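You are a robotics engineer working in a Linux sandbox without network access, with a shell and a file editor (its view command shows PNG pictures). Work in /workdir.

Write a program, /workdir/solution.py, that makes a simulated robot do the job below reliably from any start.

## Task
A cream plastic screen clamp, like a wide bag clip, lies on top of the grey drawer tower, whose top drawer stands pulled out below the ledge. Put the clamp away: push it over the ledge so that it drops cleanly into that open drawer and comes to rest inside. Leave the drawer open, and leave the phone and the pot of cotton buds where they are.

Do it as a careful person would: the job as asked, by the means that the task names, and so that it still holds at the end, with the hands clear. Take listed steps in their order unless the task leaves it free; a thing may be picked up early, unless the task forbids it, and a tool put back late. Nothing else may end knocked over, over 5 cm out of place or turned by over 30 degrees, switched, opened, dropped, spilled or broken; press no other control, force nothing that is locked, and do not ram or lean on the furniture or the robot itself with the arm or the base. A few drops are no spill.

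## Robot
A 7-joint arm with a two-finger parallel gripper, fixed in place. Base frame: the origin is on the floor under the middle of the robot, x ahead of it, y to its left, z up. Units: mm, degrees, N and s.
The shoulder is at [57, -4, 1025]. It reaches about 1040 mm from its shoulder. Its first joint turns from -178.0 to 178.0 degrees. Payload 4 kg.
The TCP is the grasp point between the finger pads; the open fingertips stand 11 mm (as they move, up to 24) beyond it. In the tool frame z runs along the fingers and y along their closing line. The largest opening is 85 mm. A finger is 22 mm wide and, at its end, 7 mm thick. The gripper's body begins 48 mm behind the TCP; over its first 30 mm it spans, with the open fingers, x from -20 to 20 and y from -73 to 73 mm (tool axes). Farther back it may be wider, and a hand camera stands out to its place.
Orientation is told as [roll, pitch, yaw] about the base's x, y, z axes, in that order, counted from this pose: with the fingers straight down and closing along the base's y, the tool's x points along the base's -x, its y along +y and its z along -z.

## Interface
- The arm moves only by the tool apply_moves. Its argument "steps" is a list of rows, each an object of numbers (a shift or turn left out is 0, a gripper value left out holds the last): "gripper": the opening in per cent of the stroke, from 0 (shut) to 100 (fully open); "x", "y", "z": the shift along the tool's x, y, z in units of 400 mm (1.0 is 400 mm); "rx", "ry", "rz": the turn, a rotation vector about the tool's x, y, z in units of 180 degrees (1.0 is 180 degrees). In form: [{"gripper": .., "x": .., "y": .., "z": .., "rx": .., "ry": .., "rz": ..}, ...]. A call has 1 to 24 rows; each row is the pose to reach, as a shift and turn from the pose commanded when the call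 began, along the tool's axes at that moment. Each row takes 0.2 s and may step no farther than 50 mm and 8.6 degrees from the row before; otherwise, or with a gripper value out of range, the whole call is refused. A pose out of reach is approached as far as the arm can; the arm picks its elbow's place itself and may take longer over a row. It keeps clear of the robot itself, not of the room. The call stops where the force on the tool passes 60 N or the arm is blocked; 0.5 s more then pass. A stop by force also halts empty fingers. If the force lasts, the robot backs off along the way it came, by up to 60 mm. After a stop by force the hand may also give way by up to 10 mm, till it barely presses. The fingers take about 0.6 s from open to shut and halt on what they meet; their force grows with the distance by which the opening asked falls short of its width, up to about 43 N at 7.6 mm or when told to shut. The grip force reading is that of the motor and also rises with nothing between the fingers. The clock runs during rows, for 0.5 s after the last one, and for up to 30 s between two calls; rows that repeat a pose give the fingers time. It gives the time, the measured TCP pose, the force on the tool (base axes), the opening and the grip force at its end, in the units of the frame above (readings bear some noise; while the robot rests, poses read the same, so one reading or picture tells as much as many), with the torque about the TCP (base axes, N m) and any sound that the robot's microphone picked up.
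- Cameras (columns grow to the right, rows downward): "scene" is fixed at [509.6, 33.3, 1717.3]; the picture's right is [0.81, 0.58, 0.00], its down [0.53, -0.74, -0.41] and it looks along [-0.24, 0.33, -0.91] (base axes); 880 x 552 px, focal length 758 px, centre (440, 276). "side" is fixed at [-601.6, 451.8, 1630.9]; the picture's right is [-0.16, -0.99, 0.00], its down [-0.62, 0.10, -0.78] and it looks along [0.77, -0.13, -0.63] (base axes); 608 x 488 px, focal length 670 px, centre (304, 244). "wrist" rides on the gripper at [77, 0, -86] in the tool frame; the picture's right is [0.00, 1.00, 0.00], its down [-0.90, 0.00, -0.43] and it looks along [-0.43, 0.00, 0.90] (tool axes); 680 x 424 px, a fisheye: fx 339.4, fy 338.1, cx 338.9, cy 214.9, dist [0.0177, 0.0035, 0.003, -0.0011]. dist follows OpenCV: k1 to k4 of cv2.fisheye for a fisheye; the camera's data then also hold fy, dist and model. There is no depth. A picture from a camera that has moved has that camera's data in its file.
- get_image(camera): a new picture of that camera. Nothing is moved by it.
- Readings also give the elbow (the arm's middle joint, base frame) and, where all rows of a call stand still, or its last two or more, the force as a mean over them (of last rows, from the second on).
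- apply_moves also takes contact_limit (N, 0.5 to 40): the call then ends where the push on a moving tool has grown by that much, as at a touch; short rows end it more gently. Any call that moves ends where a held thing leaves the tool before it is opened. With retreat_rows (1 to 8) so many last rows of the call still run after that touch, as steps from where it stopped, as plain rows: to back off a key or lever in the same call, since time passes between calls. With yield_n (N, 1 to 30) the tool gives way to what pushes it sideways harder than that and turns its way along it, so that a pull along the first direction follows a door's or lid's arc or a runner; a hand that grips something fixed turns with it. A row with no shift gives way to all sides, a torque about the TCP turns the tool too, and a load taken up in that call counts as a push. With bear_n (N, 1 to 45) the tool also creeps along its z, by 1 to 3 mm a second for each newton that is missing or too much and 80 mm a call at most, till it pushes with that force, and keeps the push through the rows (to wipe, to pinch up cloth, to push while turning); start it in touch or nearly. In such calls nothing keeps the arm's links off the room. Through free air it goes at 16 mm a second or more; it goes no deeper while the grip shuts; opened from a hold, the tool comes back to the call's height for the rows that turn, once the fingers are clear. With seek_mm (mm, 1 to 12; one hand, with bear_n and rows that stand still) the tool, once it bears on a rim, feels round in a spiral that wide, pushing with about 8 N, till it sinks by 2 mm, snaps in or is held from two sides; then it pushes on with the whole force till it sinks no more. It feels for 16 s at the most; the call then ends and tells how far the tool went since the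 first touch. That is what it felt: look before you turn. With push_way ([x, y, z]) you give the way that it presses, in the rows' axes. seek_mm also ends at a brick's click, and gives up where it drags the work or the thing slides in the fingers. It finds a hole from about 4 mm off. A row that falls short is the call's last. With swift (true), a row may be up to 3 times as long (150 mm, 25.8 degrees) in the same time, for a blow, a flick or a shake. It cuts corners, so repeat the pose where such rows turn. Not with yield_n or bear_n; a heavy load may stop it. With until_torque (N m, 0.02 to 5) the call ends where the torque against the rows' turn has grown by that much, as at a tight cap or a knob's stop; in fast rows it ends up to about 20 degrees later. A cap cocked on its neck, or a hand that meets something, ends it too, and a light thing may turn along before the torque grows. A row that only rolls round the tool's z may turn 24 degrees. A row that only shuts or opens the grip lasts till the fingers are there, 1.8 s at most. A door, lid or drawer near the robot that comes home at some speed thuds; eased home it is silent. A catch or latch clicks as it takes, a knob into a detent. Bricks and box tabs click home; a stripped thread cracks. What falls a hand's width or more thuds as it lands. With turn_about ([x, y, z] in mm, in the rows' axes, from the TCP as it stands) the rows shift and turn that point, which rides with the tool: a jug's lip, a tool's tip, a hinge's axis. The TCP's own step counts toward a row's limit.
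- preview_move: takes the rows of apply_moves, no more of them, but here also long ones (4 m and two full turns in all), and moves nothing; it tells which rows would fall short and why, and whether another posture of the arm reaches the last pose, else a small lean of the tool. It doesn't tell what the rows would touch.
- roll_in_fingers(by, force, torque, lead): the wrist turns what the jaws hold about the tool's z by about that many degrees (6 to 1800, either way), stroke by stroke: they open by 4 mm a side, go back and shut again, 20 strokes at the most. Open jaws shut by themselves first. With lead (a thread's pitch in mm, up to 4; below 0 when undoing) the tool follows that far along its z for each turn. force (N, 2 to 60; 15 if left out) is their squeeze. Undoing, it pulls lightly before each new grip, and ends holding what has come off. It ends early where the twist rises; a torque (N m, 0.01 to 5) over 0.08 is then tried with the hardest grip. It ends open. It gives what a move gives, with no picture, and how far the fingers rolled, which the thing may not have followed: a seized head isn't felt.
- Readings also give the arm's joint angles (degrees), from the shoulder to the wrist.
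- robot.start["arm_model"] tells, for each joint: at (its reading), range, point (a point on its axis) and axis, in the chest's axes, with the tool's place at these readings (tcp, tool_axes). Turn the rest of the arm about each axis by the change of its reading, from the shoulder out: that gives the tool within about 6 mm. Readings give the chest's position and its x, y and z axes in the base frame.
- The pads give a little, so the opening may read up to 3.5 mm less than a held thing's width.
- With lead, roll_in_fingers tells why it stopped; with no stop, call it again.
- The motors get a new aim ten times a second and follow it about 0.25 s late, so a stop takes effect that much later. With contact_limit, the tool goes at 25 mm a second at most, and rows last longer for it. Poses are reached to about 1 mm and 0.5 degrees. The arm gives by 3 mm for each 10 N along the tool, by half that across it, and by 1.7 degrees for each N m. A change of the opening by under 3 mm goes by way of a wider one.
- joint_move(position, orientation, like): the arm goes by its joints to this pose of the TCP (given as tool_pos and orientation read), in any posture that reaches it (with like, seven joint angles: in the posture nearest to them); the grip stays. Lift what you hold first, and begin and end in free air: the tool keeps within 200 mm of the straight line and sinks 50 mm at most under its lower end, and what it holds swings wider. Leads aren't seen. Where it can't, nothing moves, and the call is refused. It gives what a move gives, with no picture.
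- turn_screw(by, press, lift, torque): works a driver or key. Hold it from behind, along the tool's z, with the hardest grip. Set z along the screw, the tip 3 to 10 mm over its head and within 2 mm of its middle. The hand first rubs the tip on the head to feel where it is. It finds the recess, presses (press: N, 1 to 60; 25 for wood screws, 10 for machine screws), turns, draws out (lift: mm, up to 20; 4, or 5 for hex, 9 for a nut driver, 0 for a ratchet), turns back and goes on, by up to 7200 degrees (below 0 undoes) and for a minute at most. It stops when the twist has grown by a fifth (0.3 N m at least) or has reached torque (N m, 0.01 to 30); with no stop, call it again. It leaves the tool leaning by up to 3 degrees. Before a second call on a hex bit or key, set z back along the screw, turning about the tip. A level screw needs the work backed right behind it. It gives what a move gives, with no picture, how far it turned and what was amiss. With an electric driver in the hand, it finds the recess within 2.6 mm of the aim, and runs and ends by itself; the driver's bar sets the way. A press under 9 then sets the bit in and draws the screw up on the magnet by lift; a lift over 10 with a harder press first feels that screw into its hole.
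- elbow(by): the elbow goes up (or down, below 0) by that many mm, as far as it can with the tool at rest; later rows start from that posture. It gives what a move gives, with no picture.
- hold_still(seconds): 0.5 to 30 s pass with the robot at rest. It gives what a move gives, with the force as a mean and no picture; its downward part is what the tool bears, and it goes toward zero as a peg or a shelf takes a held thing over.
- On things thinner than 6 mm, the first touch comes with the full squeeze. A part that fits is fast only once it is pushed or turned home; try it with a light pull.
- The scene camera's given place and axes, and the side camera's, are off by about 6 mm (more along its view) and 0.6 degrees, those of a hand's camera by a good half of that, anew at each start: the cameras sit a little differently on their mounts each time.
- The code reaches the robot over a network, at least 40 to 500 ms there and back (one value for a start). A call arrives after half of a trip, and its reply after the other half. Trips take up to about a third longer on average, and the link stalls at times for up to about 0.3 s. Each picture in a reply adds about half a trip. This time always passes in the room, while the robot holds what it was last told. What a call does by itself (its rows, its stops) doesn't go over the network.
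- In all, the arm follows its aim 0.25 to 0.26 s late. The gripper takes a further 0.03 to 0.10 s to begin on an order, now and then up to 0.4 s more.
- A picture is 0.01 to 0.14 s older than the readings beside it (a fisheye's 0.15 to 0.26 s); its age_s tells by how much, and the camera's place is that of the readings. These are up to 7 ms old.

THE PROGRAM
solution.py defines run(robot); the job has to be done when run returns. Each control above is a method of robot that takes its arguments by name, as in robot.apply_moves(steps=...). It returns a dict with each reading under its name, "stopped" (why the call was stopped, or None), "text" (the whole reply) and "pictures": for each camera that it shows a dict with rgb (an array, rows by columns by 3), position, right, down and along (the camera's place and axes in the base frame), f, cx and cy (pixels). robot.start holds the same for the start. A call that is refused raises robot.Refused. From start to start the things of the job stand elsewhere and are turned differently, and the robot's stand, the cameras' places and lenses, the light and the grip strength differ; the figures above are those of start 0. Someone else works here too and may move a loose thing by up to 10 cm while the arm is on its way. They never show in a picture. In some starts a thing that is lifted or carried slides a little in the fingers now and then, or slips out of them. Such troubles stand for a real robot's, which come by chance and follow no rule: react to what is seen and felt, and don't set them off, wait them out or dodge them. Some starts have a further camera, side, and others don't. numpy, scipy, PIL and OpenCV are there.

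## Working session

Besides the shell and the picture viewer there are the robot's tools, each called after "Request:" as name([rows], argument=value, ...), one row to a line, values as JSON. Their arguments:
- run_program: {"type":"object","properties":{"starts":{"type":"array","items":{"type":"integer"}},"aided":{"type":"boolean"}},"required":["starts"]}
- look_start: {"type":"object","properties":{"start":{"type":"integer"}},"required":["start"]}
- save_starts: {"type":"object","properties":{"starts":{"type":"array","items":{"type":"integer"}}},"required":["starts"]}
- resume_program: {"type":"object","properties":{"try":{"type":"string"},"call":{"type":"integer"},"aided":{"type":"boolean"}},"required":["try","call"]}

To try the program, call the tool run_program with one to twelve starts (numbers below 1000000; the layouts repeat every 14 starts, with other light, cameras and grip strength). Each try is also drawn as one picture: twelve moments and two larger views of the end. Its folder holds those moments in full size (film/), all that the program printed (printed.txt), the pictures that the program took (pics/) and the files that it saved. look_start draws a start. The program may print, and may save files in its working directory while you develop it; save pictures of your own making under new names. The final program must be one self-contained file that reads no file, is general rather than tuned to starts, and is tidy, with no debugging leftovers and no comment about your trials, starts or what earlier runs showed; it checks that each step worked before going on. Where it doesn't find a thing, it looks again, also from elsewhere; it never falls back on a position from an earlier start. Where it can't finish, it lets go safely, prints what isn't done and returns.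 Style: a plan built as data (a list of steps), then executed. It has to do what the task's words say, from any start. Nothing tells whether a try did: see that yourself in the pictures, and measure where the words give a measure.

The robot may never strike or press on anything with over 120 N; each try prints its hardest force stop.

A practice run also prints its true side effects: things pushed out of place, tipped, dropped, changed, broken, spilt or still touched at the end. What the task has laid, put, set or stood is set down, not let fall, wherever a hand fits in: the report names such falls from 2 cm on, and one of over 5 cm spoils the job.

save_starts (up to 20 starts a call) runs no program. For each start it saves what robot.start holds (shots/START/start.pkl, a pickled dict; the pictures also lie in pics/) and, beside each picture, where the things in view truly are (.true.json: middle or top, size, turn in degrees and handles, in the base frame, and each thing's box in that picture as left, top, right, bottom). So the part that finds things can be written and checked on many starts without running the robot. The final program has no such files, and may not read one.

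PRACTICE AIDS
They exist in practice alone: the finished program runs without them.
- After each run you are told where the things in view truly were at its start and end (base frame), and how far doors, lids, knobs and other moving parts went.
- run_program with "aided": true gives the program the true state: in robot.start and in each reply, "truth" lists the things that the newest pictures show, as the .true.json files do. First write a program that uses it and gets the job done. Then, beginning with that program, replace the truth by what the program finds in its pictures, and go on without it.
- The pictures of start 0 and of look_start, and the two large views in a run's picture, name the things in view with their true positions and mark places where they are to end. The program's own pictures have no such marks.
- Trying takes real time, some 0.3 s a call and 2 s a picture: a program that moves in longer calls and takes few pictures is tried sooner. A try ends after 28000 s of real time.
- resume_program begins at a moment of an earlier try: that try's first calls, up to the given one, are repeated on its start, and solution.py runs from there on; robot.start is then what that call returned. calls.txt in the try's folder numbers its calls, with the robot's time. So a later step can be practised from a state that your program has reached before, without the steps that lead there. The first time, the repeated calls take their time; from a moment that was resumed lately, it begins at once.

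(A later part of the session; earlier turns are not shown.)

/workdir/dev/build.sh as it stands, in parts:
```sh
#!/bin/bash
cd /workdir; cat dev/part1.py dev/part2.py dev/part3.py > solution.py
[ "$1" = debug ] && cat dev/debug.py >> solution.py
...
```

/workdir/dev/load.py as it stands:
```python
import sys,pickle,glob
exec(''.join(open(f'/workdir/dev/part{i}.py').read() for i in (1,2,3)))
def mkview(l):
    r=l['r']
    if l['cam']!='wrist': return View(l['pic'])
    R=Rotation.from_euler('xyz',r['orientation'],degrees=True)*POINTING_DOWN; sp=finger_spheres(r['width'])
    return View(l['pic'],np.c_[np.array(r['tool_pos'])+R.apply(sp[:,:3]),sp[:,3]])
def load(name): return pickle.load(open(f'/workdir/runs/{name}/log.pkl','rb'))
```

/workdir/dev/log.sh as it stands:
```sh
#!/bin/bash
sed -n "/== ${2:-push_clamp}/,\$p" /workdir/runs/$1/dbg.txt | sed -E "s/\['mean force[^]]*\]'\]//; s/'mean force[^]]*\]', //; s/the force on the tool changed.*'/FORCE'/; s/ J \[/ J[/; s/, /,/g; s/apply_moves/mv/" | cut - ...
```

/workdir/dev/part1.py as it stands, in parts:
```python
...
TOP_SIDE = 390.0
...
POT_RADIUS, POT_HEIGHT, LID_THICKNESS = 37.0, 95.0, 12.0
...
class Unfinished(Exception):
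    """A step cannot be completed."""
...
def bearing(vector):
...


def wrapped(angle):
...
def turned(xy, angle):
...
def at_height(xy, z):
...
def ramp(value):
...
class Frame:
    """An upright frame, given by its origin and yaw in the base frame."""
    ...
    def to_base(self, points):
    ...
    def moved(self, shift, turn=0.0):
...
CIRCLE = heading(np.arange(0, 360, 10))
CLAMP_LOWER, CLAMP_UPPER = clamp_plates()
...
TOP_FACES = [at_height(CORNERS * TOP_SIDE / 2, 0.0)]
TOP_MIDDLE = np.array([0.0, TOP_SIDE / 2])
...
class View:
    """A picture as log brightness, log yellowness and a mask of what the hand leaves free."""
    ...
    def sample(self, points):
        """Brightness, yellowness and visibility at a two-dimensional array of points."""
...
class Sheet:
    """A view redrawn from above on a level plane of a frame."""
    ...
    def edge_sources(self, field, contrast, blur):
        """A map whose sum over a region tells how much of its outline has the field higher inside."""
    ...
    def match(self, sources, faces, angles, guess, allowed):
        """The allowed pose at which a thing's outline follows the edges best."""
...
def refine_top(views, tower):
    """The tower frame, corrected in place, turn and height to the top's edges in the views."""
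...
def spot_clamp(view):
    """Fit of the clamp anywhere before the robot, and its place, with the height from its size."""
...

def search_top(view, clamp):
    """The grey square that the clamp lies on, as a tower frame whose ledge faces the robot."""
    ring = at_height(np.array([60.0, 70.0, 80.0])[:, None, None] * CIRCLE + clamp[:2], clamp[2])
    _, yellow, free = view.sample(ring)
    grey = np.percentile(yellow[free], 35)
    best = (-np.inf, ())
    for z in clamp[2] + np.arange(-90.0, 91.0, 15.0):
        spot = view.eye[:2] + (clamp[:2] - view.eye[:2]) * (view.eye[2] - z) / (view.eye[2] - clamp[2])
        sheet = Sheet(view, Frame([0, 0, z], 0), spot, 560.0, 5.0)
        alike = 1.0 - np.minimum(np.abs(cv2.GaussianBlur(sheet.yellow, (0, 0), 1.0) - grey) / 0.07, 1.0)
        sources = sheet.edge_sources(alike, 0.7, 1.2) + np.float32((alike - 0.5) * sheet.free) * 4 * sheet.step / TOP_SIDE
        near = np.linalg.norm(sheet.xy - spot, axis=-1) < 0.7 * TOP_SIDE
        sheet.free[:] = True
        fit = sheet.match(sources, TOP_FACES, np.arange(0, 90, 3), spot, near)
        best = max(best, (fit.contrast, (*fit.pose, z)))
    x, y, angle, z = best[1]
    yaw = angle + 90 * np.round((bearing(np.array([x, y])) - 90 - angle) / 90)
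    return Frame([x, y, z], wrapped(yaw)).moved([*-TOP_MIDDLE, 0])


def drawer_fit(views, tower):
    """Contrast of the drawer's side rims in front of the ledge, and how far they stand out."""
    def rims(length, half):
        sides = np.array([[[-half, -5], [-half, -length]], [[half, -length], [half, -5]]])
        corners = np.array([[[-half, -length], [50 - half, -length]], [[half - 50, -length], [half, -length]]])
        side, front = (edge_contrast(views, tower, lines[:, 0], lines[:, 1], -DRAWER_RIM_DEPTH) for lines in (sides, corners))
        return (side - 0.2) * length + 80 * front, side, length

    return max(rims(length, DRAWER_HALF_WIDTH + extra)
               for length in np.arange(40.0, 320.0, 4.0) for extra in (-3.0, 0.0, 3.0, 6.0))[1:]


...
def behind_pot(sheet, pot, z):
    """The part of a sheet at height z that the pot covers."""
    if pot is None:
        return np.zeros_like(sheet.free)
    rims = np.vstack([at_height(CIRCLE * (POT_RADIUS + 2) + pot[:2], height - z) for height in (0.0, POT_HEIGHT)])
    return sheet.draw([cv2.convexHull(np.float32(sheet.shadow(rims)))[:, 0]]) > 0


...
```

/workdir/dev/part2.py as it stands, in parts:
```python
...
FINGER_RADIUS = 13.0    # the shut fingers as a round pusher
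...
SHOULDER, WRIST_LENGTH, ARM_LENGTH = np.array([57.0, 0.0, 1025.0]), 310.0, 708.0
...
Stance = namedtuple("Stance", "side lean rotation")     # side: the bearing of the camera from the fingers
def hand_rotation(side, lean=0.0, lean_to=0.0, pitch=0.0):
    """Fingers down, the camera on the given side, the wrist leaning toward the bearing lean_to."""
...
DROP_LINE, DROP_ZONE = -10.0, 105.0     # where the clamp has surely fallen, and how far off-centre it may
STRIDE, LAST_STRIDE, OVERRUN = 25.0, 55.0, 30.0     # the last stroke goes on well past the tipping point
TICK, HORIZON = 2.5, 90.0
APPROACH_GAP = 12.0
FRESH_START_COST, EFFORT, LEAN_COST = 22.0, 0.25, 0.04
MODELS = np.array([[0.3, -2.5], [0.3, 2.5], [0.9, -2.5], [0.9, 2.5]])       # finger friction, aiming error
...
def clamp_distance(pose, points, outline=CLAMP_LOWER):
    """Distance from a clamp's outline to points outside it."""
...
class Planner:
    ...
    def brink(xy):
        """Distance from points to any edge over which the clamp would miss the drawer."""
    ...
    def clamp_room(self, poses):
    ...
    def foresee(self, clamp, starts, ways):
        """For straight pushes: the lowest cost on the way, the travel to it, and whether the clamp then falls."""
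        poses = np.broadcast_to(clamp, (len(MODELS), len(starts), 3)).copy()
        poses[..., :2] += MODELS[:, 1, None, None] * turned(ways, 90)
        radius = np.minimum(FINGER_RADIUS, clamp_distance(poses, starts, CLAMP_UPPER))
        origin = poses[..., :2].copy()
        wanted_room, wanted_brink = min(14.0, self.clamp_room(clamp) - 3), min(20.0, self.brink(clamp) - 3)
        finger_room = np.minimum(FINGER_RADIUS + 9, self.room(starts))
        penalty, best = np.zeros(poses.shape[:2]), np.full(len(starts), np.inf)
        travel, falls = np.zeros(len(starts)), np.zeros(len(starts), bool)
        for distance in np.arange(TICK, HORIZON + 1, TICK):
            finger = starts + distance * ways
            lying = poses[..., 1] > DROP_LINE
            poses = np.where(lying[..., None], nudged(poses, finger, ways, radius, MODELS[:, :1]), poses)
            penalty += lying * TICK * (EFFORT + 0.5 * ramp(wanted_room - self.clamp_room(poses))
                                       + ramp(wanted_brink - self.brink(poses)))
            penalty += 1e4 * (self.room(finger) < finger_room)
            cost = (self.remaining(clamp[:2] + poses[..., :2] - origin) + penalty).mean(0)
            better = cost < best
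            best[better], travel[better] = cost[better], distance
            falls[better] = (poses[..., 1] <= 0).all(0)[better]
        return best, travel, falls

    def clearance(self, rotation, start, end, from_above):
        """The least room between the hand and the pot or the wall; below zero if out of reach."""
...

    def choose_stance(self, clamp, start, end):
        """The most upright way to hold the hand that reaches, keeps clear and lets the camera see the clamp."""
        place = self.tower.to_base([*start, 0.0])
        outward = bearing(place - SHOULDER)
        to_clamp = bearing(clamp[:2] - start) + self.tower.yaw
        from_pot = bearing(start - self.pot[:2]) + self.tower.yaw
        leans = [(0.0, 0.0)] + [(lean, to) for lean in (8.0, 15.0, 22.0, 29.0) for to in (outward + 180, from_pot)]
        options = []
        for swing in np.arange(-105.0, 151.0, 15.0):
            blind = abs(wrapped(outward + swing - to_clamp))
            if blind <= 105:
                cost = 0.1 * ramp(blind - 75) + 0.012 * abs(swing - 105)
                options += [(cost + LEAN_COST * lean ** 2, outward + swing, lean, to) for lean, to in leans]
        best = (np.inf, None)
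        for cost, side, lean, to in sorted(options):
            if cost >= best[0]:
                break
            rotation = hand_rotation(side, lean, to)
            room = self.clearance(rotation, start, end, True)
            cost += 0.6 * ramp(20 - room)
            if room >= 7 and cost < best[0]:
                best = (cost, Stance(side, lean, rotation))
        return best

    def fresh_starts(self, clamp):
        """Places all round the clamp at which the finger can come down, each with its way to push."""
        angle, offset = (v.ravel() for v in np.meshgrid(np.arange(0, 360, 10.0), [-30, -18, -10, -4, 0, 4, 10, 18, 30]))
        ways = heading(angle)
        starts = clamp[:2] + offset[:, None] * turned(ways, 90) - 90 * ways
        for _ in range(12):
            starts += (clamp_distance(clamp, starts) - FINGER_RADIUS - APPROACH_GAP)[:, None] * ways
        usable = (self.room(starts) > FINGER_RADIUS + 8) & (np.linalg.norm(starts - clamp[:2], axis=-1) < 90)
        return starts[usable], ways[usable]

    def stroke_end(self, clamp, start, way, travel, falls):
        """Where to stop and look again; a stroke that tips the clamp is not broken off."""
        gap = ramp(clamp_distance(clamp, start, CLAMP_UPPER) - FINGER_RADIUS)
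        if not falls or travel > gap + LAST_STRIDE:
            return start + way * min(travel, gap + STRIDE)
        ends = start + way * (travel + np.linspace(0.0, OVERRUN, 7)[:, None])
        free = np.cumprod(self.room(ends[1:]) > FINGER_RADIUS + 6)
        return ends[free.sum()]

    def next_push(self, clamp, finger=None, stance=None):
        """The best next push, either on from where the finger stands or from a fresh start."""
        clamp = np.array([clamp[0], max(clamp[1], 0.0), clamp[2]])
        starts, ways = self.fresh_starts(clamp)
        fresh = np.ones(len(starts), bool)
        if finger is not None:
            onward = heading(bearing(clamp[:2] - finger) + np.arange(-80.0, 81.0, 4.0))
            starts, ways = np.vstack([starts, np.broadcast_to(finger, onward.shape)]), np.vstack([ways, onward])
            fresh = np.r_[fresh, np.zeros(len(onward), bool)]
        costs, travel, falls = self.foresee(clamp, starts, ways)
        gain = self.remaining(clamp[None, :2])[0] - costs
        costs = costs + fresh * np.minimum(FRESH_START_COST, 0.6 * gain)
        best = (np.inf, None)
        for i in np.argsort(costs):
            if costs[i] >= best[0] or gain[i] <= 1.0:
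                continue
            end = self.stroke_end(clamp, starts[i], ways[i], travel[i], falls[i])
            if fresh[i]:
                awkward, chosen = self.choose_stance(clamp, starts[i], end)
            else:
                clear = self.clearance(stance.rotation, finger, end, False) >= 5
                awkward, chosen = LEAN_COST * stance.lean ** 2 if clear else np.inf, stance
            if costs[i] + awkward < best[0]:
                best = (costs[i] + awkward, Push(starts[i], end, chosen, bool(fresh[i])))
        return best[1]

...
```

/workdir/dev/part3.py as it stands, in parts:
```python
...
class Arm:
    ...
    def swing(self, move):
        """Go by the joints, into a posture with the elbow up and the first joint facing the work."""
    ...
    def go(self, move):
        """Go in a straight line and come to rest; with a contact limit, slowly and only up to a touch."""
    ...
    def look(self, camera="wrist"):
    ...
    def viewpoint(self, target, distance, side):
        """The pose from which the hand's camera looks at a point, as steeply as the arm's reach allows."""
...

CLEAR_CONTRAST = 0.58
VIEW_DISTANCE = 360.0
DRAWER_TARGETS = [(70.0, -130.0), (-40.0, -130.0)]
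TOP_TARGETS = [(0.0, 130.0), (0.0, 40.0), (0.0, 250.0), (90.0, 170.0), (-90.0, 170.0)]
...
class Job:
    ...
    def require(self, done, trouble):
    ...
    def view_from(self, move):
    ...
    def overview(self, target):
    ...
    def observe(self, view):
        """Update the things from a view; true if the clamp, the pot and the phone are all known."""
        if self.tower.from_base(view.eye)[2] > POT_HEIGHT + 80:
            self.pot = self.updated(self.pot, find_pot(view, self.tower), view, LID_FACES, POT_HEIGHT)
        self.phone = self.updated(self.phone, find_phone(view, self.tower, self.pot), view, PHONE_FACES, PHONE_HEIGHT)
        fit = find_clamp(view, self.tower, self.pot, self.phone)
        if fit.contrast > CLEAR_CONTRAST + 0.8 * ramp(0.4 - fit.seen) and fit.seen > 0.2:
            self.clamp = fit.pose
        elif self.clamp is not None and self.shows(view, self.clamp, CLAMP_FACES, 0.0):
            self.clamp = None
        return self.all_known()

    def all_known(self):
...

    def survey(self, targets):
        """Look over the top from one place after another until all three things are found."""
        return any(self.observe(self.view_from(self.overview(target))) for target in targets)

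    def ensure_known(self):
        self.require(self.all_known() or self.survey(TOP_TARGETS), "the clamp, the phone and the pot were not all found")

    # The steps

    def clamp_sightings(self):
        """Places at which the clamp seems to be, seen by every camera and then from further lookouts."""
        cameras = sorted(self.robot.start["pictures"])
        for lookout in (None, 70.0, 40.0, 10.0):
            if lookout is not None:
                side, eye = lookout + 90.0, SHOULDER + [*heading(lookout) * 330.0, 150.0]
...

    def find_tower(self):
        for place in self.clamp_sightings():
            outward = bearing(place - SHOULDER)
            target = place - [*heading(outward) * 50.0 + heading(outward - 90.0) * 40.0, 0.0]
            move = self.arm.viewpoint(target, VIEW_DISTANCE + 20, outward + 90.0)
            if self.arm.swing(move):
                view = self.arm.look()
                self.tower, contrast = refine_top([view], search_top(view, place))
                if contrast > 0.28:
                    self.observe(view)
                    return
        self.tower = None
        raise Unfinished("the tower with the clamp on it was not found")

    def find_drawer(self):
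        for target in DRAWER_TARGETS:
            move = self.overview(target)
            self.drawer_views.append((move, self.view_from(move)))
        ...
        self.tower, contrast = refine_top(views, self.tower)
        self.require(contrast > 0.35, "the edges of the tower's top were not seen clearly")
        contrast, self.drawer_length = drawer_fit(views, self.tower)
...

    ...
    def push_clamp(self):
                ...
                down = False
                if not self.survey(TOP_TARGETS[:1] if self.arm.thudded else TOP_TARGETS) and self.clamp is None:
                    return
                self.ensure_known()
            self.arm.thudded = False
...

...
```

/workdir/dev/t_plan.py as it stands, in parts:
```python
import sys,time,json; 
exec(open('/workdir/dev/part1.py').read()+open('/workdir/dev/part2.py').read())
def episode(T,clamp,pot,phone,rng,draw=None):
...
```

```bash
cd /workdir && python3 - <<'EOF'
import pickle,numpy as np,cv2
L=pickle.load(open('runs/007_start6/log.pkl','rb'))
ims=[]
for i in (8,9,13,14,18,22):
    im=L[i]['pic']['rgb'][40:330,150:530]
    im=np.uint8(255*(im/255.)**.7)
    ims.append(cv2.putText(cv2.resize(im,(532,406),interpolation=cv2.INTER_CUBIC),str(i),(20,20),0,.6,(255,255,0),2))
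cv2.imwrite('/tmp/a.png',np.vstack([np.hstack(ims[:3]),np.hstack(ims[3:])])[...,::-1])
for i in (8,9,13,14,18,22):
    print(i,[(t['name'],t.get('centre'),t.get('size'),t.get('tilt'),t.get('yaw')) for t in L[i]['truth'] if 'clamp' in t['name']])
EOF
dev/log.sh 007_start11 | grep -v ' h1[12]' | head -n 50
```

```text
8 [('screen clamp', [484.0, 340.0, 887.0], [98.0, 47.0, 14.0], 0, 167.0), ('clamp jaw', [485.0, 347.0, 894.0], None, None, None)]
9 [('screen clamp', [476.0, 337.0, 887.0], [98.0, 47.0, 14.0], 0, 162.0), ('clamp jaw', [477.0, 343.0, 894.0], None, None, None)]
13 [('screen clamp', [461.0, 332.0, 887.0], [98.0, 47.0, 14.0], 0, 157.0), ('clamp jaw', [464.0, 338.0, 894.0], None, None, None)]
14 [('screen clamp', [447.0, 328.0, 887.0], [98.0, 47.0, 14.0], 0, 151.0), ('clamp jaw', [450.0, 334.0, 894.0], None, None, None)]
18 [('screen clamp', [435.0, 326.0, 887.0], [98.0, 47.0, 14.0], 0, 147.0), ('clamp jaw', [439.0, 332.0, 894.0], None, None, None)]
22 [('screen clamp', [427.0, 326.0, 887.0], [98.0, 47.0, 14.0], 0, 145.0), ('clamp jaw', [431.0, 331.0, 894.0], None, None, None)]
== push_clamp
push ([171.3,138.5],[142.8,114.6],'side',136.5,'lean',15.0,'fresh')
obs 6 clamp [117.0,84.0,206.0] err [4.1,-1.6,0.6] tilt 0 pot [101.0,246.0,0.0] phone [-58.0,115.0,14.0]  0.92/1.00 0.23/1.00 0.84/1.00
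    mv 33.5 [645.3,356.8,955.4] h49.1 F [-0.4,0.6,0.7] J[25,49,-1,47,-10,73,112] 
obs 7 clamp [117.0,85.0,206.0] err [4.1,-0.6,0.6] tilt 0 pot [101.0,246.0,0.0] phone [-58.0,115.0,14.0]  0.18/0.80 0.85/1.00
    mv 37.6 [645.3,357.0,908.3] h2.0 F [-0.7,1.0,0.2] J[25,51,-2,53,-10,66,113] 
obs 8 clamp [117.0,84.0,206.0] err [4.1,-1.6,0.6] tilt 0 pot [101.0,246.0,0.0] phone [-58.0,115.0,14.0]  0.31/0.50 0.85/0.93
push ([171.1,136.5],[143.9,113.6],'side',136.5,'lean',15.0,'')
    mv 41.2 [615.0,357.7,909.3] h3.0 F [0.5,-0.5,0.0] J[27,47,-1,61,-11,62,113] ['stopped in row 10: FORCE']
obs 9 clamp [111.0,78.0,204.0] err [3.7,-0.7,0.6] tilt 0 pot [101.0,246.0,0.0] phone [-58.0,115.0,14.0]  0.35/0.49 0.85/0.84
push ([169.8,127.3],[141.4,103.5],'side',136.3,'lean',8.0,'fresh')
obs 10 clamp [110.0,77.0,204.0] err [2.7,-1.7,0.6] tilt 0 pot [101.0,246.0,0.0] phone [-58.0,115.0,14.0]  0.91/1.00 0.16/1.00 0.85/1.00
    mv 47.7 [637.9,353.7,953.2] h48.1 F [0.3,0.5,-1.4] J[32,49,2,46,-2,75,106] 
obs 11 clamp [110.0,77.0,204.0] err [2.7,-1.7,0.6] tilt 0 pot [101.0,246.0,0.0] phone [-58.0,115.0,14.0]  0.27/0.79 0.86/0.88
    mv 51.9 [637.8,353.9,907.2] h2.1 F [-0.3,-0.3,-0.4] J[32,51,4,52,-3,68,107] 
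obs 12 clamp [111.0,78.0,204.0] err [3.7,-0.7,0.6] tilt 0 pot [101.0,246.0,0.0] phone [-58.0,115.0,14.0]  0.27/0.81 0.84/0.84
push ([169.8,128.1],[139.6,105.8],'side',136.3,'lean',8.0,'')
    mv 55.9 [602.5,359.9,908.5] h3.4 F [0.3,-0.5,2.9] J[35,47,3,60,-3,64,104] 
obs 13 clamp [100.0,69.0,202.0] err [2.6,-1.4,-0.4] tilt 0 pot [101.0,246.0,0.0] phone [-58.0,115.0,14.0]  0.35/0.57 0.83/0.87
push ([140.4,107.7],[123.6,89.2],'side',136.3,'lean',8.0,'')
    mv 59.1 [578.4,358.9,907.5] h2.4 F [0.4,0.6,1.6] J[36,44,3,66,-2,61,103] 
obs 14 clamp [90.0,54.0,200.0] err [2.4,-1.0,0.6] tilt 0 pot [101.0,246.0,0.0] phone [-58.0,115.0,14.0]  0.33/0.55 0.84/0.79
push ([123.8,90.1],[110.9,68.7],'side',136.3,'lean',8.0,'')
    mv 62.5 [554.6,353.0,908.4] h3.3 F [0.6,0.7,2.9] J[37,41,3,72,-2,58,102] 
obs 15 clamp [84.0,42.0,192.0] err [2.2,0.1,-0.4] tilt 0 pot [101.0,246.0,0.0] phone [-58.0,115.0,14.0]  0.35/0.57 0.87/0.64
push ([110.9,69.3],[100.5,46.6],'side',136.3,'lean',8.0,'')
    mv 65.8 [532.7,344.3,907.8] h2.7 F [0.8,-0.1,2.9] J[38,38,3,78,-1,55,101] 
obs 16 clamp [75.0,22.0,190.0] err [2.4,-0.9,0.6] tilt 0 pot [101.0,246.0,0.0] phone [-58.0,115.0,14.0]  0.23/0.74 0.87/0.34
push ([101.4,47.7],[93.8,23.9],'side',136.3,'lean',8.0,'')
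    mv 68.6 [520.2,338.7,906.7] h1.6 F [-0.6,-1.1,0.7] J[38,36,2,81,-1,53,101] ['stopped in row 5: FORCE']
obs 17 clamp [71.0,6.0,186.0] err [3.2,-0.8,-0.4] tilt 0 pot [101.0,246.0,0.0] phone [-58.0,115.0,14.0]  0.15/0.88 0.73/0.25
push ([141.8,36.0],[64.3,7.8],'side',136.8,'lean',0.0,'fresh')
obs 18 clamp [70.0,5.0,188.0] err [2.2,-1.8,1.6] tilt 0 pot [101.0,246.0,0.0] phone [-58.0,115.0,14.0]  0.92/0.49 0.32/0.46 0.86/0.42
    mv 75.1 [554.8,307.3,952.5] h48.5 F [-0.6,0.2,0.9] J[33,41,3,63,-2,75,106] 
obs 19 clamp [70.0,5.0,188.0] err [2.2,-1.8,1.6] tilt 0 pot [101.0,246.0,0.0] phone [-58.0,115.0,14.0]  0.31/0.56 0.88/0.36
    mv 79.3 [555.0,307.9,907.3] h3.3 F [-0.5,0.2,-0.1] J[33,43,2,67,-2,68,106] 
obs 20 clamp [71.0,5.0,188.0] err [3.2,-1.8,1.6] tilt 0 pot [101.0,246.0,0.0] phone [-58.0,115.0,14.0]  0.25/0.67 0.89/0.31
push ([142.4,35.8],[65.2,14.6],'side',136.8,'lean',0.0,'')
    mv 85.4 [485.7,345.0,906.9] h2.9 F [-0.3,-0.3,0.0] J[39,38,1,76,-1,64,98] ['heard: thud']
    mv 89.1 [496.7,404.8,1123.9] h216.5 F [0.3,0.6,-0.6] J[24,34,-8,52,-23,86,108] 
obs 21 clamp None err None tilt 46 pot [101.0,246.0,0.0] phone [-59.0,115.0,14.0]  0.30/1.00 0.91/1.00 0.35/0.33
== check_drawer
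    mv 92.2 [330.9,292.4,1131.0] h224.6 F [1.0,-0.4,-0.5] J[23,14,-7,79,-22,92,105] 
    mv 94.2 [409.6,213.6,1132.0] h225.6 F [0.0,-0.1,-0.1] J[12,20,-4,71,-20,100,117] 
```

View /tmp/a.png

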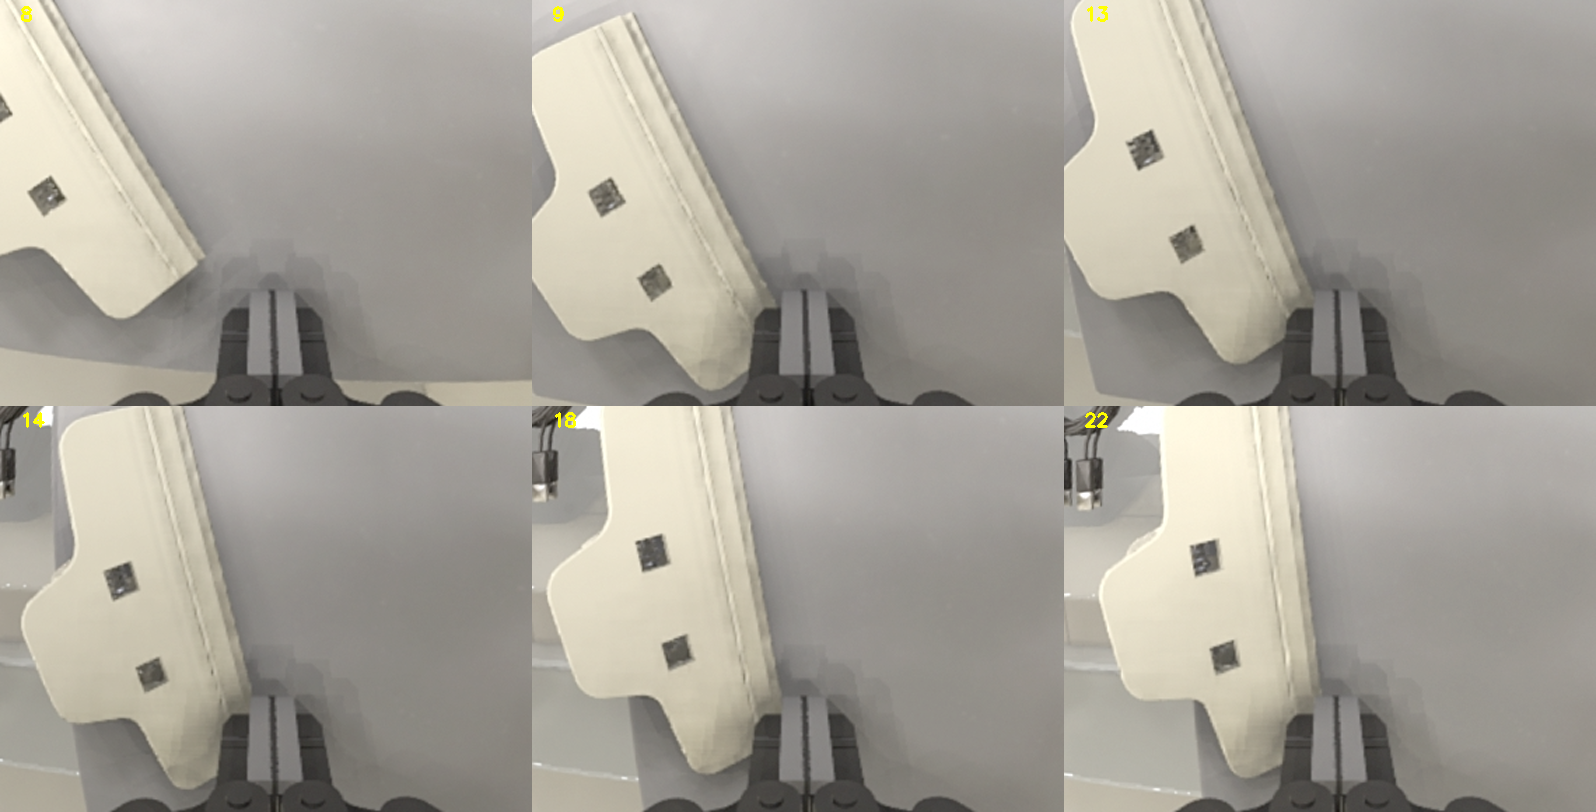

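```bash
cd /workdir && python3 - <<'EOF'
import pickle
s=pickle.load(open('shots/0/start.pkl','rb'))
m=s['arm_model']; 
print(m if not isinstance(m,dict) else {k:v for k,v in m.items()})
EOF
cat > /tmp/t.py <<'EOF'
exec(open('/workdir/dev/load.py').read())
ims=[]
for n in ('007_start5','007_start8'):
    L=load(n); l=L[1]; v=mkview(l)
    y=v.layers[...,1]; im=np.uint8(np.clip((y-np.median(y))*600+128,0,255))
    ims.append(np.hstack([l['pic']['rgb'],np.dstack([im]*3)]))
cv2.imwrite('/tmp/a.png',np.vstack(ims)[...,::-1])
EOF
python3 /tmp/t.py
```

```text
{'at': [-34.37, 23.75, -65.68, 85.38, 21.63, 84.65, 148.55], 'range': [[-175.0, 175.0], [-126.0, 126.0], [-175.0, 175.0], [2.0, 145.0], [-175.0, 175.0], [-117.0, 117.0], [-175.0, 175.0]], 'point': [[60.0, 0.0, -128.4], [57.0, -4.4, 0.0], [123.3, -57.5, 192.6], [190.3, -100.2, 387.5], [364.5, 13.2, 370.7], [454.4, 68.4, 361.0], [454.6, 68.7, 193.6]], 'axis': [[0.0, 0.0, 1.0], [0.5646, 0.8254, 0.0], [-0.3325, 0.2274, -0.9153], [-0.456, 0.8108, 0.3671], [-0.8497, -0.5193, 0.0916], [-0.5215, 0.8532, 0.0], [-0.0014, -0.0009, 1.0]], 'slides': [False, False, False, False, False, False, False], 'tcp': [454.8, 68.8, 51.5], 'tool_axes': [[-1.0, 0.0002, -0.0014], [0.0002, 1.0, 0.0009], [0.0014, 0.0009, -1.0]]}
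```

View /tmp/a.png

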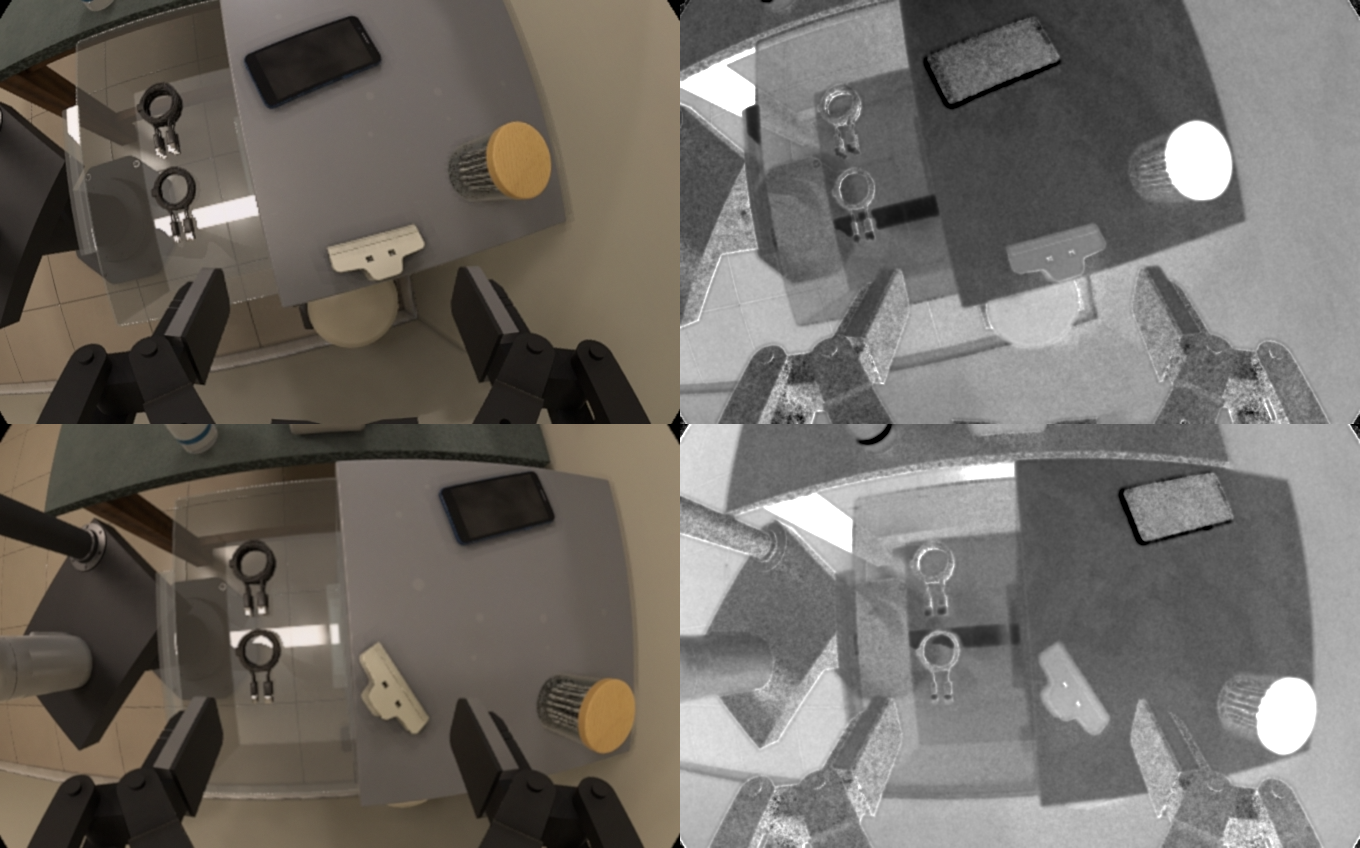

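```bash
cd /workdir && cat > /tmp/t.py <<'EOF'
exec(open('/workdir/dev/load.py').read())
ims=[]
for n,clamp,T0 in (('007_start5',np.array([629,355,850.]),Frame([420,378,880],-45).moved([0,8,0])),('007_start8',np.array([450.5,337,850.]),Frame([385,343,880],-45).moved([0,8,0]))):
    L=load(n); l=L[1]; view=mkview(l)
    ring = at_height(np.array([60.0, 70.0, 80.0])[:, None, None] * CIRCLE + clamp[:2], clamp[2])
    _, yellow, free = view.sample(ring)
    grey = np.percentile(yellow[free], 35)
    _,yt,ft=view.sample(T0.to_base(at_height(np.stack(np.meshgrid(np.linspace(-180,180,20),np.linspace(10,380,20)),-1),0)))
    print(grey,np.percentile(yellow[free],[10,20,35,50,70]),'top',np.percentile(yt[ft],[5,25,50,75,90]))
    for z in clamp[2] + np.arange(-90.0, 91.0, 15.0):
        spot = view.eye[:2] + (clamp[:2] - view.eye[:2]) * (view.eye[2] - z) / (view.eye[2] - clamp[2])
        sheet = Sheet(view, Frame([0, 0, z], 0), spot, 560.0, 5.0)
        alike = 1.0 - np.minimum(np.abs(cv2.GaussianBlur(sheet.yellow, (0, 0), 1.0) - grey) / 0.07, 1.0)
        sources = sheet.edge_sources(alike, 0.7, 1.2) + np.float32((alike - 0.5) * sheet.free) * 4 * sheet.step / TOP_SIDE
        near = np.linalg.norm(sheet.xy - spot, axis=-1) < 0.7 * TOP_SIDE
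        if z==880: ims.append(cv2.resize(np.uint8(alike*200*sheet.free+55*sheet.free),None,fx=3,fy=3))
        sheet.free[:] = True
        fit = sheet.match(sources, TOP_FACES, np.arange(0, 90, 3), spot, near)
        print(z,fit.pose,round(fit.contrast,2),end='; ')
    print(refine_top([view],T0)[1])
cv2.imwrite('/tmp/a.png',np.hstack(ims))
EOF
python3 /tmp/t.py
```

```text
0.09802945 [0.09062415 0.09272297 0.09802945 0.10735638 0.21275567] top [0.05366514 0.07837437 0.09064279 0.11379496 0.18287555]
760.0 [660.88498403 591.37380192  45.        ] 0.39; 775.0 [646.40415335 580.3115016   45.        ] 0.39; 790.0 [631.92332268 574.24920128  45.        ] 0.41; 805.0 [622.44249201 563.18690096  45.        ] 0.36; 820.0 [607.96166134 552.12460064  45.        ] 0.35; 835.0 [593.48083067 546.06230032  45.        ] 0.38; 850.0 [579. 540.  45.] 0.35; 865.0 [559.51916933 523.93769968  45.        ] 0.37; 880.0 [555.03833866 522.87539936  45.        ] 0.4; 895.0 [540.55750799 511.81309904  45.        ] 0.3; 910.0 [526.07667732 505.75079872  45.        ] 0.29; 925.0 [511.59584665 499.6884984   45.        ] 0.26; 940.0 [497.11501597 488.62619808  45.        ] 0.22; 0.4704468250274658
0.113478504 [0.103189   0.10662447 0.11347851 0.12577905 0.14961393] top [0.09269093 0.10784774 0.11980241 0.14115161 0.23474281]
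760.0 [475.70893561 532.54402102  45.        ] 0.44; 775.0 [483.17411301 527.45335085  45.        ] 0.43; 790.0 [560.63929041 587.36268068  45.        ] 0.52; 805.0 [558.10446781 572.27201051  45.        ] 0.49; 820.0 [550.5696452  552.18134034  45.        ] 0.47; 835.0 [483.0348226  597.09067017  45.        ] 0.44; 850.0 [470.5 587.   45. ] 0.4; 865.0 [522.9651774  486.90932983  42.        ] 0.43; 880.0 [525.4303548  481.81865966  45.        ] 0.5; 895.0 [422.89553219 566.72798949  42.        ] 0.37; 910.0 [410.36070959 556.63731932  42.        ] 0.32; 925.0 [392.82588699 546.54664915  42.        ] 0.31; 940.0 [380.29106439 531.45597898  45.        ] 0.27; 0.4540332555770874
```

View /tmp/a.png

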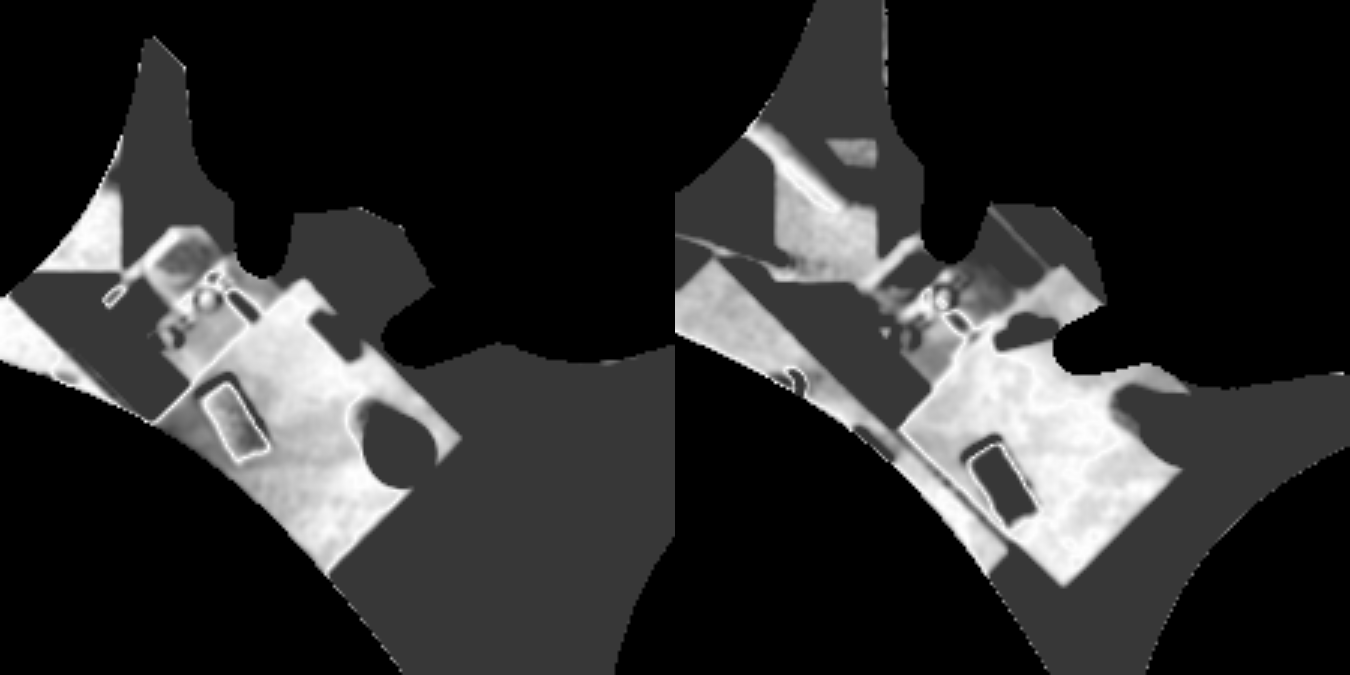

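```bash
cd /workdir && python3 - <<'EOF'
p=open('dev/part1.py').read()
old=p[p.index("def search_top"):p.index("def drawer_fit")]
new='''def search_top(views, clamp):
    """The grey square that the clamp lies on, as a tower frame whose ledge faces the robot."""
    ring = at_height(np.array([60.0, 70.0, 80.0])[:, None, None] * CIRCLE + clamp[:2], clamp[2])
    grey = np.percentile(np.hstack([yellow[free] for _, yellow, free in (view.sample(ring) for view in views)]), 35)
    best = (-np.inf, ())
    for z in clamp[2] + np.arange(-120.0, 121.0, 10.0):
        sources = 0.0
        for view in views:
            sheet = Sheet(view, Frame([0, 0, z], 0), clamp[:2], 560.0, 5.0)
            alike = 1.0 - np.minimum(np.abs(cv2.GaussianBlur(sheet.yellow, (0, 0), 1.0) - grey) / 0.07, 1.0)
            sources += sheet.edge_sources(alike, 0.7, 1.2) + np.float32((alike - 0.5) * sheet.free * 4 * sheet.step / TOP_SIDE)
        near = np.linalg.norm(sheet.xy - clamp[:2], axis=-1) < 0.75 * TOP_SIDE
        sheet.free[:] = True
        fit = sheet.match(sources, TOP_FACES, np.arange(0, 90, 3), clamp[:2], near)
        best = max(best, (fit.contrast, (*fit.pose, z)))
    x, y, angle, z = best[1]
    yaw = angle + 90 * np.round((bearing(np.array([x, y])) - 90 - angle) / 90)
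    return Frame([x, y, z], wrapped(yaw)).moved([*-TOP_MIDDLE, 0])


'''
p=p.replace(old,new)
p=p.replace("CIRCLE * (POT_RADIUS + 2) + pot[:2]","CIRCLE * (POT_RADIUS + 5) + pot[:2]")
open('dev/part1.py','w').write(p)

p=open('dev/part2.py').read()
p=p.replace('''STRIDE, LAST_STRIDE, OVERRUN = 25.0, 55.0, 30.0     # the last stroke goes on well past the tipping point''',
'''STRIDE, LAST_STRIDE, OVERRUN = 25.0, 50.0, 60.0''')
old=p[p.index("    def choose_stance"):p.index("    def fresh_starts")]
new='''    def choose_stance(self, start, end):
        """A way to hold the hand that reaches and keeps clear: upright and with the camera ahead, if it can."""
        outward = bearing(self.tower.to_base([*start, 0.0]) - SHOULDER)
        ahead = bearing(end - start) + self.tower.yaw
        leans = [(0.0, 0.0)] + [(lean, outward + 180 + turn) for lean in (8.0, 15.0, 22.0, 29.0)
                                for turn in (0, -45, 45, -90, 90)]
        options = [(ASKEW_COST * abs(wrapped(side - ahead)) + LEAN_COST * lean ** 2, side, lean, to)
                   for side in outward + np.arange(-155.0, 161.0, 15.0) if abs(wrapped(side - ahead)) <= 105
                   for lean, to in leans]
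        best = (np.inf, None)
        for cost, side, lean, to in sorted(options):
            if cost >= best[0]:
                break
            rotation = hand_rotation(side, lean, to)
            room = self.clearance(rotation, start, end, True)
            cost += 0.6 * ramp(20 - room)
            if room >= 7 and cost < best[0]:
                best = (cost, Stance(side, lean, rotation))
        return best

'''
p=p.replace(old,new)
p=p.replace("self.choose_stance(clamp, starts[i], end)","self.choose_stance(starts[i], end)")
p=p.replace("FRESH_START_COST, EFFORT, LEAN_COST = 22.0, 0.25, 0.04","FRESH_START_COST, EFFORT, CORNER_COST, LEAN_COST, ASKEW_COST = 22.0, 0.25, 0.6, 0.04, 0.08")
old=p[p.index("    def stroke_end"):p.index("    def next_push")]
new='''    def stroke_end(self, clamp, start, way, travel, falls):
        """Where to stop and look again; a stroke that tips the clamp goes on to the ledge, so that it cannot hang."""
        gap = ramp(clamp_distance(clamp, start, CLAMP_UPPER) - FINGER_RADIUS)
        if not falls or travel > gap + LAST_STRIDE:
            return start + way * min(travel, gap + STRIDE)
        ends = start + way * (travel + np.arange(0.0, OVERRUN + 1, TICK)[:, None])
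        onward = np.cumprod((self.room(ends[1:]) > FINGER_RADIUS + 6) & (ends[1:, 1] > 0))
        return ends[onward.sum()]

'''
p=p.replace(old,new)
p=p.replace('''            penalty += lying * TICK * (EFFORT + 0.5 * ramp(wanted_room - self.clamp_room(poses))
                                       + ramp(wanted_brink - self.brink(poses)))
''','''            local = turned(finger - poses[..., :2], -poses[..., 2])
            on_corner = (np.abs(local[..., 0]) > CLAMP_LOWER[0, 0] - 8) & (local[..., 1] < CLAMP_LOWER[0, 1] + 6)
            penalty += lying * TICK * (EFFORT + CORNER_COST * on_corner + 0.5 * ramp(wanted_room - self.clamp_room(poses))
                                       + ramp(wanted_brink - self.brink(poses)))
''')
p=p.replace('''                awkward, chosen = LEAN_COST * stance.lean ** 2 if clear else np.inf, stance
''','''                awkward, chosen = self.awkwardness(stance.side, stance.lean, ways[i]) if clear else np.inf, stance
''')
p=p.replace('''        ahead = bearing(end - start) + self.tower.yaw
        leans''','''        leans''')
p=p.replace('''        options = [(ASKEW_COST * abs(wrapped(side - ahead)) + LEAN_COST * lean ** 2, side, lean, to)
                   for side in outward + np.arange(-155.0, 161.0, 15.0) if abs(wrapped(side - ahead)) <= 105
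                   for lean, to in leans]
''','''        options = [(self.awkwardness(side, lean, end - start), side, lean, to)
                   for side in outward + np.arange(-155.0, 161.0, 15.0) for lean, to in leans]
''')
p=p.replace('''    def choose_stance(self, start, end):
        """A way to hold the hand that reaches and keeps clear: upright and with the camera ahead, if it can."""
''','''    def awkwardness(self, side, lean, way):
        """Pushing works best upright and with the camera ahead, where the fingers' plain narrow side leads."""
        askew = abs(wrapped(side - self.tower.yaw - bearing(way)))
        return ASKEW_COST * askew + LEAN_COST * lean ** 2 if askew <= 110 else np.inf

    def choose_stance(self, start, end):
        """The least awkward way to hold the hand that reaches and keeps clear."""
''')
open('dev/part2.py','w').write(p)

p=open('dev/part3.py').read()
p=p.replace('''        if fit.contrast > CLEAR_CONTRAST + 0.8 * ramp(0.4 - fit.seen) and fit.seen > 0.2:
''','''        overhangs = fit.pose[1] < 45
        if fit.contrast > CLEAR_CONTRAST + 0.8 * ramp(0.4 - fit.seen) and fit.seen > (0.22 if overhangs else 0.45):
''')
old=p[p.index("    def survey"):p.index("    # The steps")]
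new='''    def survey(self):
        """Look over the top from one place after another, until all is found or the clamp was heard to fall."""
        for target in TOP_TARGETS:
            if self.observe(self.view_from(self.overview(target))) or (self.clamp is None and self.arm.thudded):
                return

    def ensure_known(self):
        if not self.all_known():
            self.survey()
        self.require(self.all_known(), "the clamp, the phone and the pot were not all found on the top")

'''
p=p.replace(old,new)
p=p.replace('''                if not self.survey(TOP_TARGETS[:1] if self.arm.thudded else TOP_TARGETS) and self.clamp is None:
                    return
''','''                self.survey()
                if self.clamp is None:
                    return
''')
old=p[p.index("    def find_tower"):p.index("    def find_drawer")]
new='''    def find_tower(self):
        """Look at the place of the clamp from two sides, and fit the tower's top to both views."""
        for place in self.clamp_sightings():
            outward = bearing(place - SHOULDER)
            first, second = (self.arm.viewpoint(place + [*turned(np.array(offset), outward), 0.0],
                                                VIEW_DISTANCE + 30, outward + 90.0) for offset in FIRST_LOOKS)
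            views = [self.arm.look() for reach, move in ((self.arm.swing, first), (self.arm.go, second)) if reach(move)]
            if len(views) == 2:
                tower, contrast = refine_top(views, search_top(views, place))
                if contrast > 0.3:
                    self.tower = tower
                    return
        raise Unfinished("the tower with the clamp on it was not found")

'''
new='''    def find_tower(self):
        """Look at the place of the clamp from two sides, and fit the tower's top to both views."""
        for place in self.clamp_sightings():
            outward = bearing(place - SHOULDER)
            first, second = (self.arm.viewpoint(place + [*offset, 0.0], VIEW_DISTANCE + 30, outward + 90.0)
                             for offset in turned(FIRST_LOOKS, outward))
            if not self.arm.swing(first):
                continue
            views = [self.arm.look()]
            self.arm.go(second)
            views.append(self.arm.look())
            self.tower, contrast = refine_top(views, search_top(views, place))
            if contrast > TOP_CONTRAST:
                return
        raise Unfinished("the tower with the clamp on it was not found")

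'''
p=p.replace(old,new)
p=p.replace("CLEAR_CONTRAST = 0.58\n","CLEAR_CONTRAST, TOP_CONTRAST = 0.58, 0.28\nFIRST_LOOKS = np.array([[-90.0, 0.0], [10.0, 90.0]])     # from the clamp, outward and to the left\n")
p=p.replace("self.require(contrast > 0.35, ","self.require(contrast > TOP_CONTRAST, ")
open('dev/part3.py','w').write(p)
EOF
cat dev/t_coarse.py; python3 dev/t_plan.py 0 1 14 2>&1 | tail -n 16
```

```text
import sys,pickle,json,time,glob; sys.path.insert(0,'/workdir/dev')
from part1 import *
def truth_tower(th):
    D=[t for t in th if 'inside' in t['name']][0]['top']
    return Frame([D[0],D[1],880],-45).moved([0,8,0])
def truth_clamp(th,T):
    c=[t for t in th if t['name']=='screen clamp'][0]
    p=np.array(c['centre'],float); p[:2]+=turned(np.array([0,-5.5]),c['yaw'])
    return np.r_[T.from_base(p)[:2],wrapped(c['yaw']-T.yaw)]
if __name__=='__main__':
  for s in map(int,sys.argv[1:]):
    d=pickle.load(open(f'/workdir/shots/{s}/start.pkl','rb'))
    th=json.load(open(f'/workdir/shots/{s}/pics/000_scene.true.json'))['things']
    T=truth_tower(th); t0=time.time()
    v=View(d['pictures']['scene'])
    sc,c=spot_clamp(v); print('%.2f'%sc,c[2],end=' '); tw=search_top(v,c); print(T.from_base(tw.origin).round(),end=' ')
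    tw,q=refine_top([v],tw); t1=time.time()
    pot=find_pot(v,tw); ph=find_phone(v,tw,pot.pose); cl=find_clamp(v,tw,pot.pose,ph.pose)
    e=cl.pose-truth_clamp(th,T); e[2]=wrapped(e[2])
    print(s,'top err',T.from_base(tw.origin).round(),round(tw.yaw+45,1),'q%.2f'%q,'| pot %.2f %.2f'%pot[1:],pot.pose[:2].round(),'ph %.2f %.2f'%ph[1:],'cl %.2f %.2f'%cl[1:],e.round(),'%.1f %.1fs'%(t1-t0,time.time()-t1))
0 [ 20. 194.  80.] ok (8, 1) room 17 brink 72 [-48.  -0.  88.] [15]
1 [158. 127.  46.] ok (6, 1) room 66 brink 37 [53. -0. 47.] [8]
2 [ 91. 118.  66.] ok (5, 1) room 46 brink 69 [48. -0. 83.] [15]
3 [117. 117.  91.] ok (6, 1) room 28 brink 73 [ 42.  -0. 146.] [0]
4 [104.  46.  37.] ok (3, 1) room 86 brink 45 [51. -0. 41.] [8]
5 [161. 110. -89.] ok (6, 2) room 58 brink 34 [  59.   -0. -111.] [15, 8]
6 [119.  65. 212.] ok (4, 1) room 67 brink 52 [ 29.  -0. 217.] [0]
7 [143. 128. 222.] ok (7, 1) room 32 brink 52 [ 37.  -0. 232.] [8]
8 [ 64.  39. 210.] ok (3, 1) room 132 brink 69 [ 12.  -0. 205.] [0]
9 [127. 124.  42.] ok (7, 1) room 60 brink 68 [ 1. -0. 61.] [8]
10 [89. 91. 53.] ok (4, 1) room 79 brink 76 [32. -0. 61.] [8]
11 [115.  87. 206.] ok (5, 1) room 33 brink 72 [ 20.  -0. 233.] [8]
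12 [103.  51.   5.] ok (3, 1) room 131 brink 44 [64. -0. 29.] [0]
13 [144.  91.  12.] ok (6, 1) room 65 brink 40 [68. -0. 36.] [0]
Counter({'ok': 14}) [5.21428571 1.07142857] 0.3s/step
```

```bash
cd /workdir && (timeout 560 python3 dev/t_plan.py 1 1 280 > /tmp/p1.txt 2>&1 &) ; cat > /tmp/t.py <<'EOF'
exec(open('/workdir/dev/load.py').read())
import json,time
for s in range(20):
    d=pickle.load(open(f'/workdir/shots/{s}/start.pkl','rb'))
    th=json.load(open(f'/workdir/shots/{s}/pics/000_scene.true.json'))['things']
    c=[t for t in th if t['name']=='screen clamp'][0]['centre']
    out=[]
    for cam in sorted(d['pictures']):
        sc,p=spot_clamp(View(d['pictures'][cam])); out.append(f"{cam} {sc:.2f} {None if p is None else (p-c).round()}")
    print(s,' | '.join(out),flush=True)
EOF
timeout 560 python3 /tmp/t.py; cat /tmp/p1.txt
```

```text
0 scene 0.88 [  5.   2. -37.] | side 0.68 [ 41.   0. -37.] | wrist 0.53 [218. 167. -37.]
1 scene 0.62 [ 0. -1. 13.] | side 0.67 [-560.  176.   63.] | wrist 0.69 [ 345.  224. -137.]
2 scene 0.89 [ -4.   3. -37.] | side 0.76 [-6. 14. 13.] | wrist 0.66 [ -7. -36.  13.]
3 scene 0.82 [ 10. -12. -37.] | side 0.73 [ -5. -15.  13.] | wrist 0.75 [ 16.  21. -37.]
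4 scene 0.82 [  9.  -2. -37.] | side 0.72 [-33.  -4.  13.] | wrist 0.76 [-10.  -8.  13.]
5 scene 0.67 [  8.  11. -37.] | side 0.68 [290. 107. -37.] | wrist 0.60 [164. 305. -37.]
6 scene 0.76 [ 16.   4. -37.] | side 0.71 [ 31. -15. -37.] | wrist 0.73 [  8.  36. -37.]
7 scene 0.81 [ 10.  12. -37.] | side 0.59 [240. -30. -87.] | wrist 0.69 [-8. -6. 13.]
8 scene 0.81 [-12.  11. -37.] | side 0.73 [-31.  23.  13.] | wrist 0.65 [-230.  544.  -87.]
9 scene 0.84 [ 16.  -4. -37.] | side 0.62 [ 49. -20. -37.] | wrist 0.71 [-430.  338.   63.]
10 scene 0.86 [  2.   2. -37.] | side 0.63 [160. 201.  13.] | wrist 0.68 [ 42.  -9. -37.]
11 scene 0.85 [ 24.   8. -37.] | side 0.81 [ 18.  47. -37.] | wrist 0.73 [-394.   53.   63.]
12 scene 0.84 [-7. -0. 13.] | side 0.67 [-68.  19.  63.] | wrist 0.60 [188. 217.  13.]
13 scene 0.73 [  5.  -3. -37.] | side 0.66 [ 78. 132.  63.] | wrist 0.68 [-384.  459.   13.]
14 scene 0.88 [  5.   8. -37.] | side 0.67 [ 50.   0. -37.] | wrist 0.54 [ 437.   76. -187.]
15 scene 0.68 [ 6.  0. 13.] | side 0.63 [-584.  234.  113.] | wrist 0.62 [ 22.   2. -37.]
16 scene 0.86 [ 10.  -3. -37.] | side 0.65 [-34.   6.  13.] | wrist 0.66 [ 18.   6. -37.]
17 scene 0.85 [ -5.   3. -37.] | side 0.61 [109. -15. -87.] | wrist 0.65 [ 38.   0. -37.]
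18 scene 0.84 [  0.  -4. -37.] | side 0.75 [ 21. -17. -37.] | wrist 0.59 [ 408.  498. -137.]
19 scene 0.70 [ -4.   4. -37.] | side 0.58 [-439.  180.  -87.] | wrist 0.62 [-526.  276.  -37.]
```

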